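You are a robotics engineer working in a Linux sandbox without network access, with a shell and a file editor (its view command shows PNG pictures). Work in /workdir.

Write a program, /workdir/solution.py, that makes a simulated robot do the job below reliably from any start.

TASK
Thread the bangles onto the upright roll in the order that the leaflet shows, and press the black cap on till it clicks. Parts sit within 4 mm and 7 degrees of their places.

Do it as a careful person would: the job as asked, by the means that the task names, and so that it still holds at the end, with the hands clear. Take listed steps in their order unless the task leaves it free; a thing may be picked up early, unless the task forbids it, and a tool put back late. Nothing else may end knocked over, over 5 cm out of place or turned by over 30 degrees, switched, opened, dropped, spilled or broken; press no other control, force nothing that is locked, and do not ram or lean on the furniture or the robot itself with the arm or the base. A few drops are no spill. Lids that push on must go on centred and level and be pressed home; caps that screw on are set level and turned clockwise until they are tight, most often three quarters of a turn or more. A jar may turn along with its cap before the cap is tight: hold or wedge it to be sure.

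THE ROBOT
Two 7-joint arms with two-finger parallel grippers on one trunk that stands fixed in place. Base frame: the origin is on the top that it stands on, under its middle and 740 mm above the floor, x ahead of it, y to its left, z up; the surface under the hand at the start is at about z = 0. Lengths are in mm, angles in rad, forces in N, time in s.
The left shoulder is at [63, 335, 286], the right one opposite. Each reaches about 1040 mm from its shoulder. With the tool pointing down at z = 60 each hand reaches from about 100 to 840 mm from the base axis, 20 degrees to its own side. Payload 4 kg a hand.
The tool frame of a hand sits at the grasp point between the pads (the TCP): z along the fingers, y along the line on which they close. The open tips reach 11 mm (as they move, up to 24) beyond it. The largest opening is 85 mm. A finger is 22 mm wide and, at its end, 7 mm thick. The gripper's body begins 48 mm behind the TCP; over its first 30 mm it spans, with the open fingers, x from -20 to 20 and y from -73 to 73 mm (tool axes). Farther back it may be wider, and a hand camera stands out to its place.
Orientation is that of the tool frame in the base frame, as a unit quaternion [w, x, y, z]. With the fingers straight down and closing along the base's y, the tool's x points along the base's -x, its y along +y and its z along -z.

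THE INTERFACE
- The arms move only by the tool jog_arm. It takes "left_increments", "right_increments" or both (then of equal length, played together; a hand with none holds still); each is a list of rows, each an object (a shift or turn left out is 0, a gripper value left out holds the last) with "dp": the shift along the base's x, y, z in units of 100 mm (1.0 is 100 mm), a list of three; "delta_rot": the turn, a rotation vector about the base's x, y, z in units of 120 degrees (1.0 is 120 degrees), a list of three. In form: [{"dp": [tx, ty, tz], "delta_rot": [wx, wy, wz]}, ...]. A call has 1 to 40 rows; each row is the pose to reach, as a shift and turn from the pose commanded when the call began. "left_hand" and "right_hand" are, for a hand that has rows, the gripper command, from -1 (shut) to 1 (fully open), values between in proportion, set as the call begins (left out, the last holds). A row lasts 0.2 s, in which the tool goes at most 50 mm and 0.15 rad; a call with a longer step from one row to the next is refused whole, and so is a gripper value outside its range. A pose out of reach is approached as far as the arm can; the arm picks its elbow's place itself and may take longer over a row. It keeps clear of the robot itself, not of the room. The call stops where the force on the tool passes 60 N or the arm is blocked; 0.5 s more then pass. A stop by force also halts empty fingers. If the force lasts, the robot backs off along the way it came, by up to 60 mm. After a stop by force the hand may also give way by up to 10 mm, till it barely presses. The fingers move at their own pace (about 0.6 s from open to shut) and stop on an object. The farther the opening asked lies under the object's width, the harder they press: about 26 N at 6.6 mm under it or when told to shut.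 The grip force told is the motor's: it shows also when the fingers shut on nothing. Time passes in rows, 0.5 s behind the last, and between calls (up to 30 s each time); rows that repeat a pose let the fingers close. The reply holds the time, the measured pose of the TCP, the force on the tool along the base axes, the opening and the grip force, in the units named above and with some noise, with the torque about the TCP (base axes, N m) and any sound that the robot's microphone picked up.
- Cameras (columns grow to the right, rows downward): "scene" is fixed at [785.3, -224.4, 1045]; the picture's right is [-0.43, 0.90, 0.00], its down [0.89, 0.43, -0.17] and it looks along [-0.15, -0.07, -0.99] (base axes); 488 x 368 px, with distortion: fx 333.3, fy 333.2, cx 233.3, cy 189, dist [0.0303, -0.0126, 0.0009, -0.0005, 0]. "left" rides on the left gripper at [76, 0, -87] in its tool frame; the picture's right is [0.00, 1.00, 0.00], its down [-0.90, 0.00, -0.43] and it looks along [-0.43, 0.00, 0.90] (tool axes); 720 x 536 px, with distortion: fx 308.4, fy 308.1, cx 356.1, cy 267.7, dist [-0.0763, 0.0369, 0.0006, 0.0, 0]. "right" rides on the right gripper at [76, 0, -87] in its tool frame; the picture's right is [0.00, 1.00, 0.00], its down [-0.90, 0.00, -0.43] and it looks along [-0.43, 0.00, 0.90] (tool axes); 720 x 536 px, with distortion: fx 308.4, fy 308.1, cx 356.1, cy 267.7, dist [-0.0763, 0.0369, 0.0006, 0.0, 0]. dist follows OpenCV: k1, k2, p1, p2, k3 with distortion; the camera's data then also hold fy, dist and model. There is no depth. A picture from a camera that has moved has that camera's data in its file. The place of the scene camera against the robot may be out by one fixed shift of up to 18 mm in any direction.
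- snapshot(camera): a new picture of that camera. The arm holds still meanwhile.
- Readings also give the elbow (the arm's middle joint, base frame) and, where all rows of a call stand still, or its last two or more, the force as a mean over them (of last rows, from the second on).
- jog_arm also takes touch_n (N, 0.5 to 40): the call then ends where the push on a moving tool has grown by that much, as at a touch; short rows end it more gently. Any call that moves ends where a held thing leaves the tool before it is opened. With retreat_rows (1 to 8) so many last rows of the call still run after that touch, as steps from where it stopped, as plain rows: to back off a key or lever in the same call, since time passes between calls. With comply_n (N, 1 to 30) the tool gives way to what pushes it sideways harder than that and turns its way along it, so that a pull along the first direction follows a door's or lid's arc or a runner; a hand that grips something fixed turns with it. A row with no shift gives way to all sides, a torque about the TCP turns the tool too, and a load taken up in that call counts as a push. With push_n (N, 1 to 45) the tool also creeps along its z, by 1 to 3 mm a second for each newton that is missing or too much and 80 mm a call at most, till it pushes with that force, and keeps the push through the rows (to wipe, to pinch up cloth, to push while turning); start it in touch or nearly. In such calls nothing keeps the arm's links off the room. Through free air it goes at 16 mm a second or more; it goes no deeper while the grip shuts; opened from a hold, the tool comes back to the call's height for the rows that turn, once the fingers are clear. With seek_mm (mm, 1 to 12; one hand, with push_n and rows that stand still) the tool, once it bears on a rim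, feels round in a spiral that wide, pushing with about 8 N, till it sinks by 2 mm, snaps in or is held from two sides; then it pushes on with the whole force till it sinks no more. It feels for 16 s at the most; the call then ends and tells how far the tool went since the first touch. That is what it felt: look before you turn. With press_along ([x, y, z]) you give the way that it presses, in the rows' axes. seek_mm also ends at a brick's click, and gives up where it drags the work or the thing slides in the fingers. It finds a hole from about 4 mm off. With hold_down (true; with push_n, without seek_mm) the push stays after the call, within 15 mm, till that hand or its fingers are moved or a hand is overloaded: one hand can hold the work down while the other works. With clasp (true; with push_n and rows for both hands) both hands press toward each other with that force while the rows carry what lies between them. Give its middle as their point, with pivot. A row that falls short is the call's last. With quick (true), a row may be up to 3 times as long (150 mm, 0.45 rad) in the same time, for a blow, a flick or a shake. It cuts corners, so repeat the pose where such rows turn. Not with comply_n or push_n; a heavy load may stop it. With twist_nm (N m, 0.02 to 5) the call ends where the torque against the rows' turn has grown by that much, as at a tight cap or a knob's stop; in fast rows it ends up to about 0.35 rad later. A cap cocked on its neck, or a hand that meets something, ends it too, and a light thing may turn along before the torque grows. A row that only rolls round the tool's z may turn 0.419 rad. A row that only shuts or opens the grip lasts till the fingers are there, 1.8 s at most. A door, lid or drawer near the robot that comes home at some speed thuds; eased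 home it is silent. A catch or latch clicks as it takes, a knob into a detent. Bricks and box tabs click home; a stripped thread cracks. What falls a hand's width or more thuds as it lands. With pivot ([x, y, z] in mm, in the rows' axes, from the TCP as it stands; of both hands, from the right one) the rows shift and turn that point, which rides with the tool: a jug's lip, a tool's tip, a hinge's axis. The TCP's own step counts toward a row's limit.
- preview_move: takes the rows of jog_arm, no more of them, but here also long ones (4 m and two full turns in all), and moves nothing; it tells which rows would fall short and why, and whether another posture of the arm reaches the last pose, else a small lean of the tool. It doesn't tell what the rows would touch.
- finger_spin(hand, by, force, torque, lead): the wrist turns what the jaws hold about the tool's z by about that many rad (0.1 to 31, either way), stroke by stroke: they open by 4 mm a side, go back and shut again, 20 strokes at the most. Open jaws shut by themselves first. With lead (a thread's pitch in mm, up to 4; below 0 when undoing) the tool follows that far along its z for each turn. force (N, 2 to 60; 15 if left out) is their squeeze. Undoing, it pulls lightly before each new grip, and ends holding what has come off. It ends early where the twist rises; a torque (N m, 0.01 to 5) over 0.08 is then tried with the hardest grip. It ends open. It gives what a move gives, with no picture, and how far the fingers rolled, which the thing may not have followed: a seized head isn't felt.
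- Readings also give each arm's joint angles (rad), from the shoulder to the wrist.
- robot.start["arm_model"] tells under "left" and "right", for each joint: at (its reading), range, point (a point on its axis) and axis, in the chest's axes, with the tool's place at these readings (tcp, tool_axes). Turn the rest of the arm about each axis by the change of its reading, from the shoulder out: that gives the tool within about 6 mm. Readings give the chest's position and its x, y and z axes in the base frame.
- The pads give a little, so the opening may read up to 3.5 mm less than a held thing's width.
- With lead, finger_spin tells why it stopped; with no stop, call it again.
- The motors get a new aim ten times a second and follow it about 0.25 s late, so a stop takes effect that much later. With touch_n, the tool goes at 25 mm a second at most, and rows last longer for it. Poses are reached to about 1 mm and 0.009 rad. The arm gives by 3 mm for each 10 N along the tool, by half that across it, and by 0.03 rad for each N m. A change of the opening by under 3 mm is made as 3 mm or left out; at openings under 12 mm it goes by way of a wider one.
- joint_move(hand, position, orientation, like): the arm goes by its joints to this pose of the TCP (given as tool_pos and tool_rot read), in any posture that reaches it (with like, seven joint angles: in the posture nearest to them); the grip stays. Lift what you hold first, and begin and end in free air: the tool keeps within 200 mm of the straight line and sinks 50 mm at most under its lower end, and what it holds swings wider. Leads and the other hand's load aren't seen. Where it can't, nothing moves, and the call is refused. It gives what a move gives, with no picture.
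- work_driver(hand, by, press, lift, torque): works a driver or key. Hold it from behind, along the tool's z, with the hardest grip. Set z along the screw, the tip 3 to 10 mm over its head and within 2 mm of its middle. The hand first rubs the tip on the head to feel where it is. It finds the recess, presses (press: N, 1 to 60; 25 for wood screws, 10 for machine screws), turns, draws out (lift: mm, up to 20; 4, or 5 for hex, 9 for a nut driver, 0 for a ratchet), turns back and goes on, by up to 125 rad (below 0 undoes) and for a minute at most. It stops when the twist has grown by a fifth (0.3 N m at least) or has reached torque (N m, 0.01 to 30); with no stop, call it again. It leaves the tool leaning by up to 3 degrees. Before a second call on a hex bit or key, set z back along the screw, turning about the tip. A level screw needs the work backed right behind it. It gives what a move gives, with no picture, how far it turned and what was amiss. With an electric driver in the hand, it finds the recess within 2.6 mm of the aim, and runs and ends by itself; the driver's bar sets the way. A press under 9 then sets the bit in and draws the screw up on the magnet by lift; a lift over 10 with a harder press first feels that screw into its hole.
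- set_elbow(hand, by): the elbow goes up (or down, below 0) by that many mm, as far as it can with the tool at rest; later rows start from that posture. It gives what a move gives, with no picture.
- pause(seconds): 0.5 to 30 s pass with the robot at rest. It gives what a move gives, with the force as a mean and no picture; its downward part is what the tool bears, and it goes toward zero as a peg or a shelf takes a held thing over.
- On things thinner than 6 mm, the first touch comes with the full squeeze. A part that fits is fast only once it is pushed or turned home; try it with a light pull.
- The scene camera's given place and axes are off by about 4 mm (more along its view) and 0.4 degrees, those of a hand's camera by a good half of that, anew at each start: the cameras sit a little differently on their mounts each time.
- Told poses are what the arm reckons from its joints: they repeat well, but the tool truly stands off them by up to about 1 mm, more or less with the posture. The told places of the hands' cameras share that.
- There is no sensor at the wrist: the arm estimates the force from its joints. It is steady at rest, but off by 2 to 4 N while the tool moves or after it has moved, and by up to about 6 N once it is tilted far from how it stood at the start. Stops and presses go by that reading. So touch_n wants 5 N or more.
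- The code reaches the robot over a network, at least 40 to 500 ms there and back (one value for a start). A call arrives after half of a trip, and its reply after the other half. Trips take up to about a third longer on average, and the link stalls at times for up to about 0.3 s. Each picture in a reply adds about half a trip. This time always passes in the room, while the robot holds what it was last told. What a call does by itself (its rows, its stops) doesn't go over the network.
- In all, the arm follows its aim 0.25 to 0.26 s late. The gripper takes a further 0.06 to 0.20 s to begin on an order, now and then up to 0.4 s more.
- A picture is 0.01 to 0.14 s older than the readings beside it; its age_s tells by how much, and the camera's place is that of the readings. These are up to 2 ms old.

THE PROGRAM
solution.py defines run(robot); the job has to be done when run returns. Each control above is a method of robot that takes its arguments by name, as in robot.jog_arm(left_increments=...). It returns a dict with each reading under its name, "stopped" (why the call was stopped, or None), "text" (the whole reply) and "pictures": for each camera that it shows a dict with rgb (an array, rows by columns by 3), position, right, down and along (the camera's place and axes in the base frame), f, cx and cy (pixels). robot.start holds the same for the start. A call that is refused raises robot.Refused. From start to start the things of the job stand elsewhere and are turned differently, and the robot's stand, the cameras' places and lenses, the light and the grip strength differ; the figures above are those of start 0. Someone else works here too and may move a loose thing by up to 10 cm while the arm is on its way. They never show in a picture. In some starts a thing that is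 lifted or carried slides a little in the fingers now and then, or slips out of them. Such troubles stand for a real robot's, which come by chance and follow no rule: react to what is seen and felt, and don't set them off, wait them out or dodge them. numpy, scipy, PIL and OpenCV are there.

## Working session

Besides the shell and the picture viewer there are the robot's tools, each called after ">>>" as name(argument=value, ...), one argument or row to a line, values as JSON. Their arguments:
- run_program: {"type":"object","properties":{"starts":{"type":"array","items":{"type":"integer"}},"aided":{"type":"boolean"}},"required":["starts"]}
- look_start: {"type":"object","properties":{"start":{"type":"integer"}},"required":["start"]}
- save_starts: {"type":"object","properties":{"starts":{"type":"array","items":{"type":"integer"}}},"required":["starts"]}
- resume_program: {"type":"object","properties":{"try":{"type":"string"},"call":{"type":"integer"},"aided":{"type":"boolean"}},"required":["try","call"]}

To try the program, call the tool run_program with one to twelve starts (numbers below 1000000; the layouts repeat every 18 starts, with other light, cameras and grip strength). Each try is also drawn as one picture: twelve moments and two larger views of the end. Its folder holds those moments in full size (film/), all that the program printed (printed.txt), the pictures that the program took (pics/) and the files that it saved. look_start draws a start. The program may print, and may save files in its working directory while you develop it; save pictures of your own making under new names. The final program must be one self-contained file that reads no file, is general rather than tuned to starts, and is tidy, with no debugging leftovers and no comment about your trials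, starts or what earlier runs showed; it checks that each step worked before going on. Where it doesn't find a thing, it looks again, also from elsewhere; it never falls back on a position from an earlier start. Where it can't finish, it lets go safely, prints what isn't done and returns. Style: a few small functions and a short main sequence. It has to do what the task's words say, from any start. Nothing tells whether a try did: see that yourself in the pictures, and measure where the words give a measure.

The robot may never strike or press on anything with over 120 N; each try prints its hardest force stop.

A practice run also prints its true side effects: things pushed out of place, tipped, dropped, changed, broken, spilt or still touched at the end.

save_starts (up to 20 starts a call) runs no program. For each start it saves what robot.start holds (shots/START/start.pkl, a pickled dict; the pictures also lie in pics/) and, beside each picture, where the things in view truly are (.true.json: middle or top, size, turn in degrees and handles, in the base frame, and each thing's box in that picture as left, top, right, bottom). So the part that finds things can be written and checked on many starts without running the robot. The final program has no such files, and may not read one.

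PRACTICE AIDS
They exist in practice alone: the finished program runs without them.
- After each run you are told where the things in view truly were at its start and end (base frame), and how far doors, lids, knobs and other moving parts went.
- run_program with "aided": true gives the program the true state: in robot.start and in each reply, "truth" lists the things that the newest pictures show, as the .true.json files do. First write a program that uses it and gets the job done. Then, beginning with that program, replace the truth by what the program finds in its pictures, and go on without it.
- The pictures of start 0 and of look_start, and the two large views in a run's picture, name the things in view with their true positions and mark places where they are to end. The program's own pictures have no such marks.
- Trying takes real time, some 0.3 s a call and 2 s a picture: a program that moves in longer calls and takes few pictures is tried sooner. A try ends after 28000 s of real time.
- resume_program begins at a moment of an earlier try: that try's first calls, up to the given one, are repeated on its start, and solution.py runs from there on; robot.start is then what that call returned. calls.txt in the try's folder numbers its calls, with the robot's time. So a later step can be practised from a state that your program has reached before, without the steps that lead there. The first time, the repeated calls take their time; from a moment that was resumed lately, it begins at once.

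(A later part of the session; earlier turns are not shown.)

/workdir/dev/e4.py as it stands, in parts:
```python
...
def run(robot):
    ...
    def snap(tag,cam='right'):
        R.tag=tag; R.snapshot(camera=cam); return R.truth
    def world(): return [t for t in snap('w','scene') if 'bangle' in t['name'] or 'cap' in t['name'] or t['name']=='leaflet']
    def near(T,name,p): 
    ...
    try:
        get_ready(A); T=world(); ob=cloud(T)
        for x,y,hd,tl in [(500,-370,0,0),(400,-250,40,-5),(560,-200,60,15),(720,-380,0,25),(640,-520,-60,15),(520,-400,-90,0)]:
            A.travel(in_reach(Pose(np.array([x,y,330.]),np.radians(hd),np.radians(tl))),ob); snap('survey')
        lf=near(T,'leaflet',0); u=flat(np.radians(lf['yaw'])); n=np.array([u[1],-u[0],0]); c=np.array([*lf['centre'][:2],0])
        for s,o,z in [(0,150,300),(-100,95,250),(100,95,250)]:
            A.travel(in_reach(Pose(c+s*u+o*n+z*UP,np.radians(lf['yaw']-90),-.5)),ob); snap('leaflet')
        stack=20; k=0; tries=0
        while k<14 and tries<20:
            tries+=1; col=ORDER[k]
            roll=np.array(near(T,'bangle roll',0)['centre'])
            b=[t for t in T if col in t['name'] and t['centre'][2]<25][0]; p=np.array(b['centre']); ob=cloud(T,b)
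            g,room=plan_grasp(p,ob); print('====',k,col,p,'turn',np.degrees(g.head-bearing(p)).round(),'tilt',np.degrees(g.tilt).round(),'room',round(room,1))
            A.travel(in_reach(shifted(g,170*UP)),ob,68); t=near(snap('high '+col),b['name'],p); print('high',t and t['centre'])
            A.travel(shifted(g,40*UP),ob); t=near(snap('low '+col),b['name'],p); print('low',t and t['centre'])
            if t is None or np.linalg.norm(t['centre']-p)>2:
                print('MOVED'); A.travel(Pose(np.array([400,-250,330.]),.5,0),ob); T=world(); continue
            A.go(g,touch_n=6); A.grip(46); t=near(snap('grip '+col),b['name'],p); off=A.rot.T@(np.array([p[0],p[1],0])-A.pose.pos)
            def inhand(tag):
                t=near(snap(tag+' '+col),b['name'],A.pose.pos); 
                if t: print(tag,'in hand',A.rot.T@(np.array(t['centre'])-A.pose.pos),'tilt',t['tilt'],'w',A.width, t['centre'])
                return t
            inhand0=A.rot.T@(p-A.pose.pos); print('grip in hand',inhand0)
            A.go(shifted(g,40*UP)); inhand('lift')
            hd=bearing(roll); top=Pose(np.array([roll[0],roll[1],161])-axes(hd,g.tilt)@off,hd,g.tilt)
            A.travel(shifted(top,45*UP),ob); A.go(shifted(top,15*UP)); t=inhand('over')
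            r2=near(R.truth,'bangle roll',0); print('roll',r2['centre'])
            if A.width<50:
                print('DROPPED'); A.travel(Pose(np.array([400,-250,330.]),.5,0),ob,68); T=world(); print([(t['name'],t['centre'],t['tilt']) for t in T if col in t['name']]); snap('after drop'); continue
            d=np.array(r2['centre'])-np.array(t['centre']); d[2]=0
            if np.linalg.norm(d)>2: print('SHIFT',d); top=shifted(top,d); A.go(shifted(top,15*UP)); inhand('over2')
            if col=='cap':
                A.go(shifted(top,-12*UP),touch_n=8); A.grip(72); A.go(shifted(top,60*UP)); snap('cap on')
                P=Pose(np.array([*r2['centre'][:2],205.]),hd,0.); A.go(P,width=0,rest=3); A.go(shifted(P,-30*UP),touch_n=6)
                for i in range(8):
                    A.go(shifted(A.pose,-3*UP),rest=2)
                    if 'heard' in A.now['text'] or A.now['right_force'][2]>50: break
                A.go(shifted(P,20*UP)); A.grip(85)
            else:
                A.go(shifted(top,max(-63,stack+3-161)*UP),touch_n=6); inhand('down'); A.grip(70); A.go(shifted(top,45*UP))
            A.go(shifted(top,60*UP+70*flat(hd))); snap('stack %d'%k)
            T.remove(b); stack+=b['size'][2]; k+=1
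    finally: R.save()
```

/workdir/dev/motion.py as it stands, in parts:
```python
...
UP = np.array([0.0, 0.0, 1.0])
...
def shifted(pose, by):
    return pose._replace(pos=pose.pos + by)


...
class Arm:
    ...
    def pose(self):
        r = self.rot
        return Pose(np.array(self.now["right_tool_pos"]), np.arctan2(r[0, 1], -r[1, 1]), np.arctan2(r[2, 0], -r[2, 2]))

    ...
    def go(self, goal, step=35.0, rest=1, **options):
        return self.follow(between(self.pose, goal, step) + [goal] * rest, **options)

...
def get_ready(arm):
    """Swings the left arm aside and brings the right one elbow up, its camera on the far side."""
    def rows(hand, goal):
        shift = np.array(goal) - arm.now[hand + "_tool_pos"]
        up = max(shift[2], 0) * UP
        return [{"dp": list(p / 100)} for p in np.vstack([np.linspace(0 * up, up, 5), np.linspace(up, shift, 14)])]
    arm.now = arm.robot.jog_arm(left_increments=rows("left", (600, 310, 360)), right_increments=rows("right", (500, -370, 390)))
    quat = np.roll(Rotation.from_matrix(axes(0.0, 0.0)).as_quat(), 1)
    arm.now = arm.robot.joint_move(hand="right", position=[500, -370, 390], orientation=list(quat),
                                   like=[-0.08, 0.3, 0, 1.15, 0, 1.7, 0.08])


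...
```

>>> run_program(
  starts=[14,10,3,13],
  aided=true,
)

```text
start 14: the program crashed; ended at 31 s after 15 calls; force stops 0; side effects: none; picture: runs/006_start14/film.png
truly, at the start (base frame, mm): bangle roll middle [570.0, -312.0, 81.0], turned -42.0 degrees; wide blue bangle middle [380.0, -186.0, 7.0], turned -115.0 degrees; red bangle middle [777.0, -410.0, 4.0], turned -128.0 degrees; green bangle middle [870.0, -527.0, 4.0], turned 0.0 degrees; yellow bangle middle [696.0, -364.0, 4.0], turned 12.0 degrees; white bangle middle [413.0, -440.0, 4.0], turned 25.0 degrees; red bangle middle [650.0, -197.0, 4.0], turned 117.0 degrees; wide pink bangle middle [357.0, -321.0, 10.0], turned -172.0 degrees; red bangle middle [652.0, -677.0, 4.0], turned -171.0 degrees; white bangle middle [239.0, -438.0, 4.0], turned -69.0 degrees; yellow bangle middle [740.0, -609.0, 4.0], turned 146.0 degrees; green bangle middle [471.0, -98.0, 4.0], turned 119.0 degrees; red bangle middle [514.0, -493.0, 4.0], turned 11.0 degrees; wide blue bangle middle [669.0, -476.0, 7.0], turned -11.0 degrees; black roll cap middle [545.0, -595.0, 7.0], turned -140.0 degrees; leaflet middle [412.0, -713.0, 133.0], turned 136.0 degrees
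truly, at the end (base frame, mm): bangle roll middle [570.0, -312.0, 81.0], turned -42.0 degrees; wide blue bangle middle [380.0, -186.0, 7.0], turned -115.0 degrees; red bangle middle [777.0, -410.0, 4.0], turned -128.0 degrees; green bangle middle [870.0, -527.0, 4.0], turned 0.0 degrees; yellow bangle middle [696.0, -364.0, 4.0], turned 12.0 degrees; white bangle middle [413.0, -440.0, 4.0], turned 25.0 degrees; red bangle middle [650.0, -197.0, 4.0], turned 117.0 degrees; wide pink bangle middle [357.0, -321.0, 10.0], turned -172.0 degrees; red bangle middle [652.0, -677.0, 4.0], turned -171.0 degrees; white bangle middle [239.0, -438.0, 4.0], turned -69.0 degrees; yellow bangle middle [740.0, -609.0, 4.0], turned 146.0 degrees; green bangle middle [471.0, -98.0, 4.0], turned 119.0 degrees; red bangle middle [514.0, -493.0, 4.0], turned 11.0 degrees; wide blue bangle middle [669.0, -476.0, 7.0], turned -11.0 degrees; black roll cap middle [545.0, -595.0, 7.0], turned -140.0 degrees; leaflet middle [412.0, -713.0, 133.0], turned 136.0 degrees
truly, parts that move: air knob turns from 0 (shut) to 90 (open) degrees: 0 at the start, 0 to 0 on the way, 0 at the end
  #1 jog_a t5.1 [ 499.8 -370.6  389.8] F [1.  0.2 0.4] w 85.2 q [ 0.1  0.3  0.3  1.2 -0.1  1.6 -3. ]
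  #2 joint t14.7 [ 499.6 -370.4  389.7] F [ 0.5 -0.6 -0.7] w 85.2 q [-0.1  0.3 -0.1  1.2  0.   1.6  0.1]
  #4 jog_a t16.3 [ 499.7 -370.3  330.3] F [ 0.3 -1.4  1.3] w 85.2 q [-0.2  0.3 -0.1  1.4  0.   1.4  0.1]
  #6 jog_a t19.8 [ 401.1 -249.7  330.1] F [-0.2 -0.9 -0.2] w 85.2 q [ 0.   0.2 -0.3  1.6  0.1  1.5  0.4]
  #8 jog_a t22.3 [ 559.7 -199.6  329.4] F [-1.1 -1.2 -0.2] w 85.2 q [-0.1  0.4 -0.3  1.3 -0.1  1.2  0.8]
  #10 jog_a t25.6 [ 720.  -379.8  330.6] F [-1.   0.3  0.2] w 85.2 q [-0.1  0.5 -0.   1.1 -0.   1.   0.1]
  #12 jog_a t28.8 [ 639.9 -519.6  330. ] F [-0.3 -0.2  0.7] w 85.2 q [-0.1  0.6  0.3  1.  -0.   1.4 -0.7]
  #14 jog_a t31.3 [ 520.  -400.2  330.3] F [ 0.9 -0.4 -0.9] w 85.2 q [ 0.1  0.4  0.4  1.3 -0.1  1.5 -1.3]
Traceback (most recent call last):
  File "solution.py", line 214, in run
    lf=near(T,'leaflet',0); u=flat(np.radians(lf['yaw'])); n=np.array([u[1],-u[0],0]); c=np.array([*lf['centre'][:2],0])
                                              ~~^^^^^^^
TypeError: 'NoneType' object is not subscriptable

start 10: the program ran to its end; ended at 397 s after 282 calls; force stops 0; side effects: none; picture: runs/006_start10/film.png
truly, at the start (base frame, mm): bangle roll middle [597.0, -421.0, 81.0], turned 135.0 degrees; wide blue bangle middle [433.0, -244.0, 7.0], turned -175.0 degrees; red bangle middle [740.0, -501.0, 4.0], turned -43.0 degrees; green bangle middle [955.0, -512.0, 4.0], turned -145.0 degrees; yellow bangle middle [648.0, -273.0, 4.0], turned 128.0 degrees; white bangle middle [421.0, -414.0, 4.0], turned -121.0 degrees; red bangle middle [759.0, -382.0, 4.0], turned 135.0 degrees; wide pink bangle middle [527.0, -202.0, 10.0], turned 52.0 degrees; red bangle middle [534.0, -537.0, 4.0], turned -104.0 degrees;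 white bangle middle [345.0, -294.0, 4.0], turned -73.0 degrees; yellow bangle middle [751.0, -632.0, 4.0], turned -22.0 degrees; green bangle middle [443.0, -118.0, 4.0], turned -131.0 degrees; red bangle middle [518.0, -325.0, 4.0], turned -124.0 degrees; wide blue bangle middle [841.0, -446.0, 7.0], turned 122.0 degrees; black roll cap middle [637.0, -599.0, 7.0], turned -38.0 degrees; leaflet middle [344.0, -575.0, 133.0], turned 134.0 degrees
truly, at the end (base frame, mm): bangle roll middle [597.0, -421.0, 81.0], turned 135.0 degrees; wide blue bangle middle [597.0, -422.0, 27.0], turned 157.0 degrees; red bangle middle [597.0, -420.0, 38.0], turned -42.0 degrees; green bangle middle [597.0, -420.0, 46.0], turned -144.0 degrees; yellow bangle middle [598.0, -422.0, 54.0], turned 118.0 degrees; white bangle middle [597.0, -421.0, 62.0], turned -110.0 degrees; red bangle middle [598.0, -421.0, 69.0], turned 133.0 degrees; wide pink bangle middle [597.0, -420.0, 83.0], turned 25.0 degrees; red bangle middle [597.0, -421.0, 97.0], turned -88.0 degrees; white bangle middle [597.0, -421.0, 105.0], turned -88.0 degrees; yellow bangle middle [598.0, -420.0, 113.0], turned -8.0 degrees; green bangle middle [597.0, -421.0, 121.0], turned -170.0 degrees; red bangle middle [596.0, -421.0, 129.0], turned -133.0 degrees; wide blue bangle middle [597.0, -421.0, 140.0], turned 116.0 degrees; black roll cap middle [597.0, -421.0, 158.0], turned -20.0 degrees; leaflet middle [344.0, -575.0, 133.0], turned 134.0 degrees
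truly, parts that move: air knob turns from 0 (shut) to 90 (open) degrees: 0 at the start, 0 to 0 on the way, 0 at the end

  #258 jog_a t367.8 [ 636.9 -599.    61.3] F [ 0.6 -0.5 -0.4] w 67.6 q [-0.4  1.   0.1  1.  -0.1  1.1  0.1]
low [637.0, -599.0, 7.0]
  #260 jog_a t370.5 [ 636.9 -598.8   21.5] F [ 0.2 -0.2  0.6] w 67.6 q [-0.4  1.1  0.1  1.1 -0.1  1.   0.1]
  #261 jog_a t371.8 [ 636.9 -598.8   21.6] F [0.2 0.  0.9] w 55.6 q [-0.4  1.1  0.1  1.1 -0.1  1.   0.1]
grip in hand [ 0.1  0.1 14.6]
  #263 jog_a t373.4 [ 636.9 -599.7   61.6] F [ 0.5 -0.3  0.2] w 55.6 q [-0.4  1.   0.1  1.  -0.1  1.1  0.1]
lift in hand [-0.1 -0.6 14.6] tilt 1 w 55.6 [637.0, -599.0, 47.0]
  #265 jog_a t376.7 [ 597.2 -420.7  227.8] F [-0.4 -2.2 -0.8] w 55.6 q [-0.1  0.6  0.1  1.2 -0.1  1.3  0.1]
  #266 jog_a t377.8 [ 597.  -421.4  198.2] F [ 0.6 -0.3 -0.9] w 55.6 q [-0.1  0.6  0.1  1.3 -0.1  1.2  0.1]
over in hand [-0.1 -0.4 20.2] tilt 0 w 55.6 [597.0, -421.0, 178.0]
roll [597.0, -421.0, 81.0]
  #268 jog_a t379.8 [ 597.  -421.   179.2] F [-0.4 -1.8  1.5] w 55.6 q [-0.1  0.7  0.1  1.3 -0.1  1.1  0.1] !! stopped in row 1 (right hand): the force on the tool changed by as much as was asked; the commanded pose now l
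  #269 jog_a t381.5 [ 597.  -420.8  179. ] F [-0.2 -1.4  0.4] w 72.8 q [-0.1  0.7  0.1  1.3 -0.1  1.1  0.1]
  #270 jog_a t382.8 [ 597.1 -420.1  243.5] F [-0.7 -0.3  0.8] w 72.8 q [-0.1  0.6  0.1  1.2 -0.1  1.3  0. ]
  #272 jog_a t384.8 [ 596.4 -421.6  204.1] F [-0.2 -0.8 -1. ] w 0.0 q [-0.1  0.6  0.1  1.3 -0.1  1.2  0.1]
  #273 jog_a t386.4 [ 597.1 -421.3  190.6] F [ 0.5 -0.1  1.1] w 0.0 q [-0.1  0.6  0.1  1.3 -0.1  1.2  0.1] !! stopped in row 1 (right hand): the force on the tool changed by as much as was asked; the commanded pose now l
  #274 jog_a t387.7 [ 597.5 -421.4  190.5] F [-1.3 -0.5  5. ] w 0.0 q [-0.1  0.6  0.1  1.3 -0.1  1.2  0.1]
  #275 jog_a t388.9 [ 597.5 -421.4  190.5] F [-2.8 -0.3  9.6] w 0.0 q [-0.1  0.6  0.1  1.3 -0.1  1.2  0.1]
  #276 jog_a t390.2 [ 597.5 -421.4  190.4] F [-4.1  0.  14.2] w 0.0 q [-0.1  0.6  0.1  1.3 -0.1  1.2  0.1]
  #277 jog_a t391.5 [ 597.5 -421.5  190.3] F [-5.8  0.4 18.7] w 0.0 q [-0.1  0.6  0.1  1.3 -0.1  1.2  0.1]
  #278 jog_a t392.8 [ 597.1 -421.6  189.1] F [-6.7  1.5 21.1] w 0.0 q [-0.1  0.6  0.1  1.3 -0.1  1.2  0.1] !! heard: snap
  #279 jog_a t394.1 [ 597.1 -420.9  211.4] F [ 0.  -0.9 -0.8] w 0.0 q [-0.1  0.6  0.1  1.3 -0.1  1.2  0.1]
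  #280 jog_a t395.3 [ 597.2 -420.8  211.6] F [ 0.5 -1.3 -0.5] w 85.3 q [-0.1  0.6  0.1  1.3 -0.1  1.2  0. ]
  #281 jog_a t396.8 [ 665.6 -432.1  242.1] F [-0.9 -1.8 -0.3] w 85.3 q [-0.1  0.8  0.1  0.9 -0.1  1.5  0. ]

start 3: the program crashed; ended at 27 s after 15 calls; force stops 0; side effects: none; picture: runs/006_start3/film.png
truly, at the start (base frame, mm): bangle roll middle [616.0, -452.0, 81.0], turned 133.0 degrees; wide blue bangle middle [495.0, -503.0, 7.0], turned 67.0 degrees; red bangle middle [794.0, -428.0, 4.0], turned 72.0 degrees; green bangle middle [844.0, -529.0, 4.0], turned -147.0 degrees; yellow bangle middle [469.0, -106.0, 4.0], turned -103.0 degrees; white bangle middle [449.0, -210.0, 4.0], turned 131.0 degrees; red bangle middle [653.0, -577.0, 4.0], turned -29.0 degrees; wide pink bangle middle [732.0, -242.0, 10.0], turned -101.0 degrees; red bangle middle [651.0, -321.0, 4.0], turned -162.0 degrees; white bangle middle [379.0, -284.0, 4.0], turned 89.0 degrees; yellow bangle middle [729.0, -635.0, 4.0], turned -175.0 degrees; green bangle middle [570.0, -151.0, 4.0], turned 131.0 degrees; red bangle middle [521.0, -330.0, 4.0], turned 62.0 degrees; wide blue bangle middle [723.0, -512.0, 7.0], turned -154.0 degrees; black roll cap middle [651.0, -749.0, 7.0], turned 144.0 degrees; leaflet middle [338.0, -618.0, 133.0], turned 140.0 degrees
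truly, at the end (base frame, mm): bangle roll middle [616.0, -452.0, 81.0], turned 133.0 degrees; wide blue bangle middle [495.0, -503.0, 7.0], turned 67.0 degrees; red bangle middle [794.0, -428.0, 4.0], turned 72.0 degrees; green bangle middle [844.0, -529.0, 4.0], turned -147.0 degrees; yellow bangle middle [469.0, -106.0, 4.0], turned -103.0 degrees; white bangle middle [449.0, -210.0, 4.0], turned 131.0 degrees; red bangle middle [653.0, -577.0, 4.0], turned -29.0 degrees; wide pink bangle middle [732.0, -242.0, 10.0], turned -101.0 degrees; red bangle middle [651.0, -321.0, 4.0], turned -162.0 degrees; white bangle middle [379.0, -284.0, 4.0], turned 89.0 degrees; yellow bangle middle [729.0, -635.0, 4.0], turned -175.0 degrees; green bangle middle [570.0, -151.0, 4.0], turned 131.0 degrees; red bangle middle [521.0, -330.0, 4.0], turned 62.0 degrees; wide blue bangle middle [723.0, -512.0, 7.0], turned -154.0 degrees; black roll cap middle [651.0, -749.0, 7.0], turned 144.0 degrees; leaflet middle [338.0, -618.0, 133.0], turned 140.0 degrees
truly, parts that move: air knob turns from 0 (shut) to 90 (open) degrees: 0 at the start, 0 to 0 on the way, 0 at the end
  #1 jog_a t2.4 [ 415.8 -451.6  390.2] F [ 0.4  0.5 -2.1] w 85.0 q [ 0.4  0.2  1.   1.5 -0.2  1.6 -2.6] !! left hand out of reach, approached as far as the arm can: row 5 (row 5: joint 4, 6 at its end (1 is at the sho
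  #2 joint t11.0 [ 499.9 -370.2  390.1] F [ 1.2 -0.3 -1.9] w 85.0 q [-0.1  0.3  0.   1.2 -0.   1.6  0.1]
  #4 jog_a t12.7 [ 500.  -369.7  329.5] F [0.6 0.3 1.1] w 85.0 q [-0.1  0.3  0.   1.4 -0.   1.4  0.1]
  #6 jog_a t15.4 [ 400.1 -249.9  330.3] F [ 0.3 -0.1 -2.3] w 85.0 q [ 0.1  0.2 -0.2  1.6  0.1  1.4  0.4]
  #8 jog_a t17.9 [ 559.9 -200.2  329.6] F [-1.1  1.4 -0.7] w 85.0 q [-0.   0.4 -0.2  1.3 -0.1  1.2  0.9]
  #10 jog_a t21.3 [ 720.4 -379.5  330.6] F [-3.1  1.2 -0.2] w 85.0 q [-0.   0.5  0.1  1.1 -0.1  1.   0.1]
  #12 jog_a t24.6 [ 639.9 -520.1  329.8] F [ 1.7  3.7 -0.7] w 85.0 q [-0.   0.6  0.4  1.  -0.1  1.4 -0.7]
  #14 jog_a t27.3 [ 520.  -400.2  329.6] F [ 1.6  0.5 -0.3] w 85.0 q [ 0.2  0.4  0.5  1.3 -0.2  1.5 -1.3]
Traceback (most recent call last):
  File "solution.py", line 214, in run
    lf=near(T,'leaflet',0); u=flat(np.radians(lf['yaw'])); n=np.array([u[1],-u[0],0]); c=np.array([*lf['centre'][:2],0])
                                              ~~^^^^^^^
TypeError: 'NoneType' object is not subscriptable

start 13: the program ran to its end; ended at 373 s after 289 calls; force stops 0; side effects: none; picture: runs/006_start13/film.png
truly, at the start (base frame, mm): bangle roll middle [570.0, -390.0, 81.0], turned 142.0 degrees; wide blue bangle middle [465.0, -287.0, 7.0], turned -154.0 degrees; red bangle middle [745.0, -445.0, 4.0], turned -133.0 degrees; green bangle middle [849.0, -526.0, 4.0], turned 14.0 degrees; yellow bangle middle [637.0, -188.0, 4.0], turned -12.0 degrees; white bangle middle [345.0, -342.0, 4.0], turned -157.0 degrees; red bangle middle [620.0, -611.0, 4.0], turned 95.0 degrees; wide pink bangle middle [700.0, -333.0, 10.0], turned -21.0 degrees; red bangle middle [703.0, -686.0, 4.0], turned -133.0 degrees; white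 bangle middle [527.0, -540.0, 4.0], turned 4.0 degrees; yellow bangle middle [748.0, -614.0, 4.0], turned 125.0 degrees; green bangle middle [418.0, -414.0, 4.0], turned -138.0 degrees; red bangle middle [479.0, -86.0, 4.0], turned -128.0 degrees; wide blue bangle middle [617.0, -770.0, 7.0], turned 49.0 degrees; black roll cap middle [695.0, -544.0, 7.0], turned -17.0 degrees; leaflet middle [358.0, -610.0, 133.0], turned 138.0 degrees
truly, at the end (base frame, mm): bangle roll middle [570.0, -390.0, 81.0], turned 142.0 degrees; wide blue bangle middle [570.0, -391.0, 27.0], turned -168.0 degrees; red bangle middle [570.0, -392.0, 38.0], turned -130.0 degrees; green bangle middle [570.0, -392.0, 46.0], turned 23.0 degrees; yellow bangle middle [570.0, -391.0, 54.0], turned -36.0 degrees; white bangle middle [569.0, -391.0, 62.0], turned -162.0 degrees; red bangle middle [570.0, -391.0, 69.0], turned 116.0 degrees; wide pink bangle middle [569.0, -391.0, 83.0], turned -27.0 degrees; red bangle middle [570.0, -390.0, 97.0], turned -89.0 degrees; white bangle middle [570.0, -390.0, 105.0], turned 22.0 degrees; yellow bangle middle [570.0, -390.0, 113.0], turned 139.0 degrees; green bangle middle [571.0, -390.0, 121.0], turned -130.0 degrees; red bangle middle [570.0, -390.0, 129.0], turned -165.0 degrees; wide blue bangle middle [570.0, -390.0, 140.0], turned 81.0 degrees; black roll cap middle [570.0, -390.0, 158.0], turned -5.0 degrees; leaflet middle [358.0, -610.0, 133.0], turned 138.0 degrees
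truly, parts that move: air knob turns from 0 (shut) to 90 (open) degrees: 0 at the start, 0 to 0 on the way, 0 at the end
2  0.1]
low [695.0, -544.0, 7.0]
  #266 jog_a t347.2 [ 695.2 -543.9   21.6] F [ 0.3 -0.7  0.5] w 70.0 q [-0.3  1.1  0.1  0.8 -0.1  1.2  0.1]
  #267 jog_a t348.6 [ 695.2 -544.    21.6] F [ 0.3 -0.7  0.8] w 55.9 q [-0.3  1.1  0.1  0.8 -0.1  1.2  0.1]
grip in hand [-0.2  0.1 14.6]
  #269 jog_a t349.8 [ 694.9 -544.1   61.4] F [-1.   0.4 -0.1] w 55.9 q [-0.3  1.1  0.1  0.8 -0.1  1.2  0.1]
lift in hand [-0.9  0.2 14.4] tilt 0 w 55.9 [694.0, -544.0, 47.0]
  #271 jog_a t352.8 [ 570.1 -390.2  228.1] F [ 0.3  0.1 -1.3] w 55.9 q [-0.1  0.5  0.1  1.4 -0.   1.2  0. ]
  #272 jog_a t353.7 [ 570.3 -389.5  197.1] F [0.1 0.  1.2] w 55.9 q [-0.1  0.6  0.1  1.4 -0.   1.1  0. ]
over in hand [-0.3  0.5 14.1] tilt 0 w 55.9 [570.0, -390.0, 183.0]
roll [570.0, -390.0, 81.0]
  #274 jog_a t355.7 [ 570.9 -390.5  174. ] F [-0.8  0.3 -0.3] w 55.9 q [-0.1  0.6  0.1  1.5 -0.   1.1  0.1] !! stopped in row 2 (right hand): the force on the tool changed by as much as was asked; the commanded pose now l
  #275 jog_a t357.1 [ 570.9 -390.5  173.9] F [-0.6  0.4 -1.2] w 72.1 q [-0.1  0.6  0.1  1.5 -0.   1.1  0.1]
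  #276 jog_a t358.3 [ 569.6 -390.1  242.7] F [ 1.4 -1.8 -0.4] w 72.1 q [-0.1  0.5  0.1  1.3 -0.   1.3  0. ]
  #278 jog_a t360.0 [ 570.4 -389.6  204.9] F [-0.7  0.5 -0.8] w 0.0 q [-0.1  0.6  0.1  1.4 -0.   1.2  0. ]
  #279 jog_a t361.5 [ 570.9 -389.5  190.3] F [0.1 0.1 0.8] w 0.0 q [-0.1  0.6  0.1  1.4 -0.   1.1  0. ] !! stopped in row 1 (right hand): the force on the tool changed by as much as was asked; the commanded pose now l
  #280 jog_a t362.6 [ 570.9 -389.7  190.2] F [-0.2  0.5  5.1] w 0.0 q [-0.1  0.6  0.1  1.4 -0.   1.1  0. ]
  #281 jog_a t363.8 [ 571.  -389.9  190.1] F [-0.4  0.8  9.7] w 0.0 q [-0.1  0.6  0.1  1.4 -0.   1.1  0. ]
  #282 jog_a t365.0 [ 571. -390.  190.] F [-2.2  1.1 14.6] w 0.0 q [-0.1  0.6  0.1  1.4 -0.   1.1  0. ]
  #283 jog_a t366.1 [ 571.  -389.9  189.9] F [-3.9  1.5 19.5] w 0.0 q [-0.1  0.6  0.1  1.4 -0.   1.1  0. ]
  #284 jog_a t367.3 [ 571.  -389.6  189.8] F [-5.5  1.  24.3] w 0.0 q [-0.1  0.6  0.1  1.4 -0.   1.1  0. ]
  #285 jog_a t368.5 [ 570.5 -390.2  189. ] F [-7.7  1.3 29.2] w 0.0 q [-0.1  0.6  0.1  1.4 -0.   1.1  0. ] !! heard: snap
  #286 jog_a t369.6 [ 569.8 -389.6  208.3] F [-0.6 -0.6 -0.3] w 0.0 q [-0.1  0.6  0.1  1.4 -0.   1.2  0. ]
  #287 jog_a t371.4 [ 569.6 -389.4  208. ] F [-0.6 -0.5 -0.3] w 85.2 q [-0.1  0.6  0.1  1.4 -0.   1.2  0. ]
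  #288 jog_a t372.8 [ 640.  -398.1  242.3] F [ 0.7 -0.6 -1.5] w 85.2 q [-0.1  0.7  0.1  1.  -0.   1.4  0. ]
```

```bash
cd /workdir; ls runs; for r in runs/00[6-9]_*; do echo "######## $r"; grep -E '!!|MOVED|DROP|SHIFT|Error|Trace' $r/printed.txt | cut -c1-260; done
```

```text
002_start0
003_start0
004_start0
005_start0
006_start10
006_start13
006_start14
006_start3
######## runs/006_start10
  #36 jog_a t63.7 [ 597.9 -421.3  120.8] F [-0.1 -0.7 -0.3] w 70.4 q [-0.1  0.7  0.1  1.4 -0.1  1.   0. ] !! heard: thud
  #268 jog_a t379.8 [ 597.  -421.   179.2] F [-0.4 -1.8  1.5] w 55.6 q [-0.1  0.7  0.1  1.3 -0.1  1.1  0.1] !! stopped in row 1 (right hand): the force on the tool changed by as much as was asked; the commanded pose now l
  #273 jog_a t386.4 [ 597.1 -421.3  190.6] F [ 0.5 -0.1  1.1] w 0.0 q [-0.1  0.6  0.1  1.3 -0.1  1.2  0.1] !! stopped in row 1 (right hand): the force on the tool changed by as much as was asked; the commanded pose now l
  #278 jog_a t392.8 [ 597.1 -421.6  189.1] F [-6.7  1.5 21.1] w 0.0 q [-0.1  0.6  0.1  1.3 -0.1  1.2  0.1] !! heard: snap
######## runs/006_start13
MOVED
  #274 jog_a t355.7 [ 570.9 -390.5  174. ] F [-0.8  0.3 -0.3] w 55.9 q [-0.1  0.6  0.1  1.5 -0.   1.1  0.1] !! stopped in row 2 (right hand): the force on the tool changed by as much as was asked; the commanded pose now l
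  #279 jog_a t361.5 [ 570.9 -389.5  190.3] F [0.1 0.1 0.8] w 0.0 q [-0.1  0.6  0.1  1.4 -0.   1.1  0. ] !! stopped in row 1 (right hand): the force on the tool changed by as much as was asked; the commanded pose now l
  #285 jog_a t368.5 [ 570.5 -390.2  189. ] F [-7.7  1.3 29.2] w 0.0 q [-0.1  0.6  0.1  1.4 -0.   1.1  0. ] !! heard: snap
######## runs/006_start14
Traceback (most recent call last):
TypeError: 'NoneType' object is not subscriptable
######## runs/006_start3
  #1 jog_a t2.4 [ 415.8 -451.6  390.2] F [ 0.4  0.5 -2.1] w 85.0 q [ 0.4  0.2  1.   1.5 -0.2  1.6 -2.6] !! left hand out of reach, approached as far as the arm can: row 5 (row 5: joint 4, 6 at its end (1 is at the sho
Traceback (most recent call last):
TypeError: 'NoneType' object is not subscriptable
```

```bash
cd /workdir; grep -B6 -A8 MOVED runs/006_start13/printed.txt | cut -c1-110; for r in 10 13; do echo; grep -E '====|in hand' runs/006_start$r/printed.txt | sed 's/ in hand//' | awk '/====/{printf "\n%s %s t%s: ",$2,$3,$(NF-2);next}{sub(/ w .*/,""); printf "%s | ",$0}'; done
```

```text
  #56 jog_a t85.9 [ 639.7 -398.2  242.3] F [-0.3  1.6 -2. ] w 70.0 q [-0.1  0.7  0.1  1.  -0.1  1.4  0.1]
==== 2 green [ 849. -526.    4.] turn 0.0 tilt 21.0 room 58.2
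  #58 jog_a t88.7 [ 829.9 -521.8  194.3] F [1.2 0.5 0.7] w 67.2 q [-0.2  1.1  0.1  0.5 -0.1  1.2  0.1]
high [849.0, -526.0, 4.0]
  #60 jog_a t90.8 [ 849.  -525.7   63.2] F [-0.6  0.5  0.8] w 67.2 q [-0.2  1.2  0.1  0.6 -0.2  1.   0.1]
low [794.0, -502.0, 4.0]
MOVED
  #62 jog_a t95.5 [ 400.2 -250.   331. ] F [ 0.8 -0.2 -2.1] w 67.2 q [ 0.1  0.1 -0.1  1.7  0.   1.4  0.2]
==== 2 green [ 794. -502.    4.] turn 0.0 tilt 9.0 room 44.1
  #64 jog_a t99.6 [ 766.7 -495.2  192. ] F [ 0.5 -0.5  0.8] w 67.2 q [-0.2  1.   0.2  0.5 -0.1  1.4  0.1]
high [794.0, -502.0, 4.0]
  #66 jog_a t101.7 [ 795.2 -502.6   63.1] F [-0.5 -0.2 -0.4] w 67.2 q [-0.2  1.2  0.1  0.5 -0.1  1.2  0. ]
low [794.0, -502.0, 4.0]
  #68 jog_a t104.2 [ 795.2 -502.3   23.7] F [1.2 2.1 0.7] w 67.2 q [-0.2  1.3  0.1  0.6 -0.1  1.2  0.1]
  #69 jog_a t105.6 [ 795.3 -502.3   24. ] F [1.2 2.  1.1] w 55.6 q [-0.2  1.3  0.1  0.6 -0.1  1.2  0.1]


0 blue t0.0: grip [-0.7  0.1 14.8] | lift [-1.2 -0.2 15.1] tilt 0 | over [-0.6 -0.7 15.1] tilt 0 | down [-0.8 -0.  14.5] tilt 1 | 
1 red t0.0: grip [-0.2  0.3 17.7] | lift [-0.4 -0.5 18. ] tilt 0 | over [-0.5  0.2 17.8] tilt 1 | down [ 0.  -0.1 17.8] tilt 0 | 
2 green t39.0: grip [-7.8 -0.3 20. ] | lift [-7.  -0.1 20.8] tilt 0 | over [-7.1 -0.7 20.4] tilt 0 | down [-8.1 -0.  20.6] tilt 0 | 
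3 yellow t0.0: grip [-0.7  0.1 17.8] | lift [ 0.3 -0.7 17.4] tilt 0 | over [-0.8 -0.5 17.8] tilt 0 | down [ 0.1 -0.4 17.9] tilt 0 | 
4 white t0.0: grip [ 0.1 -0.2 18. ] | lift [-0.   0.  17.6] tilt 1 | over [ 0.3  0.1 18.4] tilt 0 | down [-0.2 -0.8 18.2] tilt 1 | 
5 red t0.0: grip [ 0.1  0.1 18.2] | lift [-0.1 -0.5 17.9] tilt 1 | over [-0.2  0.  18.1] tilt 0 | down [-0.  -0.7 17.7] tilt 0 | 
6 pink t0.0: grip [-0.2 -0.2 11.6] | lift [ 0.2 -1.1 11.8] tilt 0 | over [ 0.1 -0.  15. ] tilt 1 | down [-0.1 -0.5 15.2] tilt 1 | 
7 red t0.0: grip [-0.3  0.  17.3] | lift [-0.4 -0.  16.9] tilt 1 | over [ 0.1 -0.5 17.4] tilt 0 | down [-0.7 -0.5 17.6] tilt 0 | 
8 white t0.0: grip [-0.4 -0.6 17.4] | lift [ 0.5 -0.4 17.3] tilt 1 | over [ 0.1 -0.7 17.1] tilt 1 | down [-0.2 -0.6 17.2] tilt 0 | 
9 yellow t9.0: grip [-4.5  0.5 18.7] | lift [-4.1 -0.9 17.3] tilt 0 | over [-3.8 -0.6 18.3] tilt 1 | down [-4.6 -0.1 17.3] tilt 0 | 
10 green t0.0: grip [ 0. -0. 17.] | lift [ 0.  -1.  17.2] tilt 0 | over [ 0.5 -0.3 17.9] tilt 1 | down [ 0.3 -0.3 17.3] tilt 0 | 
11 red t0.0: grip [ 0.1  0.  17.7] | lift [ 0.  -0.2 17.4] tilt 0 | over [ 0.6 -0.8 17.4] tilt 0 | down [-0.1  0.2 18. ] tilt 0 | 
12 blue t15.0: grip [-6.4 -0.1 15.8] | lift [-6.7 -0.3 15.7] tilt 0 | over [-6.2 -1.2 15.3] tilt 0 | down [-6.5  0.1 15.7] tilt 0 | 
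13 cap t0.0: grip [ 0.1  0.1 14.6] | lift [-0.1 -0.6 14.6] tilt 1 | over [-0.1 -0.4 20.2] tilt 0 | 

0 blue t0.0: grip [-0.5 -0.2 14.8] | lift [-0.5 -0.2 14.5] tilt 0 | over [-0.6 -0.3 14.6] tilt 0 | down [-0.3 -0.2 14.8] tilt 0 | 
1 red t0.0: grip [-0.3 -0.6 18. ] | lift [-0.1 -0.6 18. ] tilt 1 | over [ 0.  -0.6 18.2] tilt 1 | down [ 0.2  0.2 17.7] tilt 0 | 
2 green t21.0: 
2 green t9.0: grip [-4.5 -0.  19.5] | lift [-4.1 -0.2 19.4] tilt 0 | over [-4.4 -0.6 19.5] tilt 0 | down [-4.5  0.  19.8] tilt 0 | 
3 yellow t0.0: grip [-0.4  0.5 18. ] | lift [-0.5  0.4 17.9] tilt 1 | over [-0.4 -0.1 17.9] tilt 0 | down [ 0.4  0.4 17.5] tilt 0 | 
4 white t0.0: grip [-0.2 -0.  17.3] | lift [-0.2  0.5 17. ] tilt 1 | over [-1.  -0.1 17.3] tilt 0 | down [-1.  -0.4 17.5] tilt 0 | 
5 red t0.0: grip [-0.6  0.1 18.1] | lift [-0.2 -0.2 17.6] tilt 0 | over [ 0.2  0.4 17.7] tilt 0 | down [-0.3 -0.1 18.3] tilt 0 | 
6 pink t0.0: grip [-0.  -0.4 11.8] | lift [-0.2  0.3 11.8] tilt 0 | over [ 0.2 -0.3 11.8] tilt 0 | down [ 0.1  0.  11.7] tilt 1 | 
7 red t6.0: grip [-2.7 -0.5 18.9] | lift [-2.5 -0.2 19.1] tilt 0 | over [-2.4  0.1 19. ] tilt 1 | down [-2.5 -0.4 18.2] tilt 0 | 
8 white t0.0: grip [-0.1 -0.3 17.9] | lift [ 0.  -0.  17.5] tilt 1 | over [-0.3 -0.1 17.4] tilt 0 | down [-1.1 -0.1 17.8] tilt 0 | 
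9 yellow t6.0: grip [-3.4 -0.3 18.9] | lift [-2.8  0.1 19. ] tilt 0 | over [-3.  -0.6 19.5] tilt 0 | down [-3.1  0.3 19.2] tilt 0 | 
10 green t0.0: grip [ 0.6  0.2 18.2] | lift [ 0.4 -0.6 17.9] tilt 0 | over [ 0.6 -0.2 18.4] tilt 0 | down [-0.3 -0.4 18.3] tilt 0 | 
11 red t0.0: grip [-0.7 -0.3 17.8] | lift [-1.2 -0.6 17.3] tilt 1 | over [-1.1 -0.2 17.9] tilt 1 | down [-1.5 -0.  18. ] tilt 1 | 
12 blue t0.0: grip [-0.4  0.7 15.7] | lift [-0.7 -0.4 15.4] tilt 1 | over [-0.7  0.4 15.4] tilt 0 | down [-0.8 -0.5 15.3] tilt 0 | 
13 cap t0.0: grip [-0.2  0.1 14.6] | lift [-0.9  0.2 14.4] tilt 0 | over [-0.3  0.5 14.1] tilt 0 | 
```

```bash
cd /workdir; cat >> dev/logger.py <<'EOF'
_print=print; _f=open('dev.txt','w')
def print(*a,**k): _print(*a,**k,file=_f,flush=True)
EOF
python3 - <<'EOF'
s=open('dev/e4.py').read()
s=s.replace("""    def world(): return [t for t in snap('w','scene') if 'bangle' in t['name'] or 'cap' in t['name'] or t['name']=='leaflet']""",
"""    LF=[t for t in R.truth if t['name']=='leaflet'][:1]
    def world(): return [t for t in snap('w','scene') if 'bangle' in t['name'] or 'cap' in t['name']]+LF""")
s=s.replace("max(-63,stack","max(-66,stack").replace("tries<20","tries<19")
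s=s.replace("A.go(shifted(g,40*UP)); inhand('lift')","A.go(shifted(g,40*UP))")
open('dev/e4.py','w').write(s)
s=open('dev/motion.py').read()
a=s.index('    def rows(hand, goal)'); b=s.index('    quat = np.roll')
s=s[:a]+'''    def rows(shift):
        return [{"dp": list(p / 100)} for p in np.linspace(0 * shift, shift, 13)[1:]]
    left, right = (np.array(arm.now[hand + "_tool_pos"]) for hand in ("left", "right"))
    arm.now = arm.robot.jog_arm(left_increments=rows((560, 300, 330) - left), right_increments=rows((390 - right[2]) * UP))
    arm.now = arm.robot.jog_arm(right_increments=rows((500, -370, 390) - arm.pose.pos))
'''+s[b:]
open('dev/motion.py','w').write(s)
EOF
cat dev/motion.py dev/logger.py dev/e4.py > solution.py
```

```text
(no output)
```

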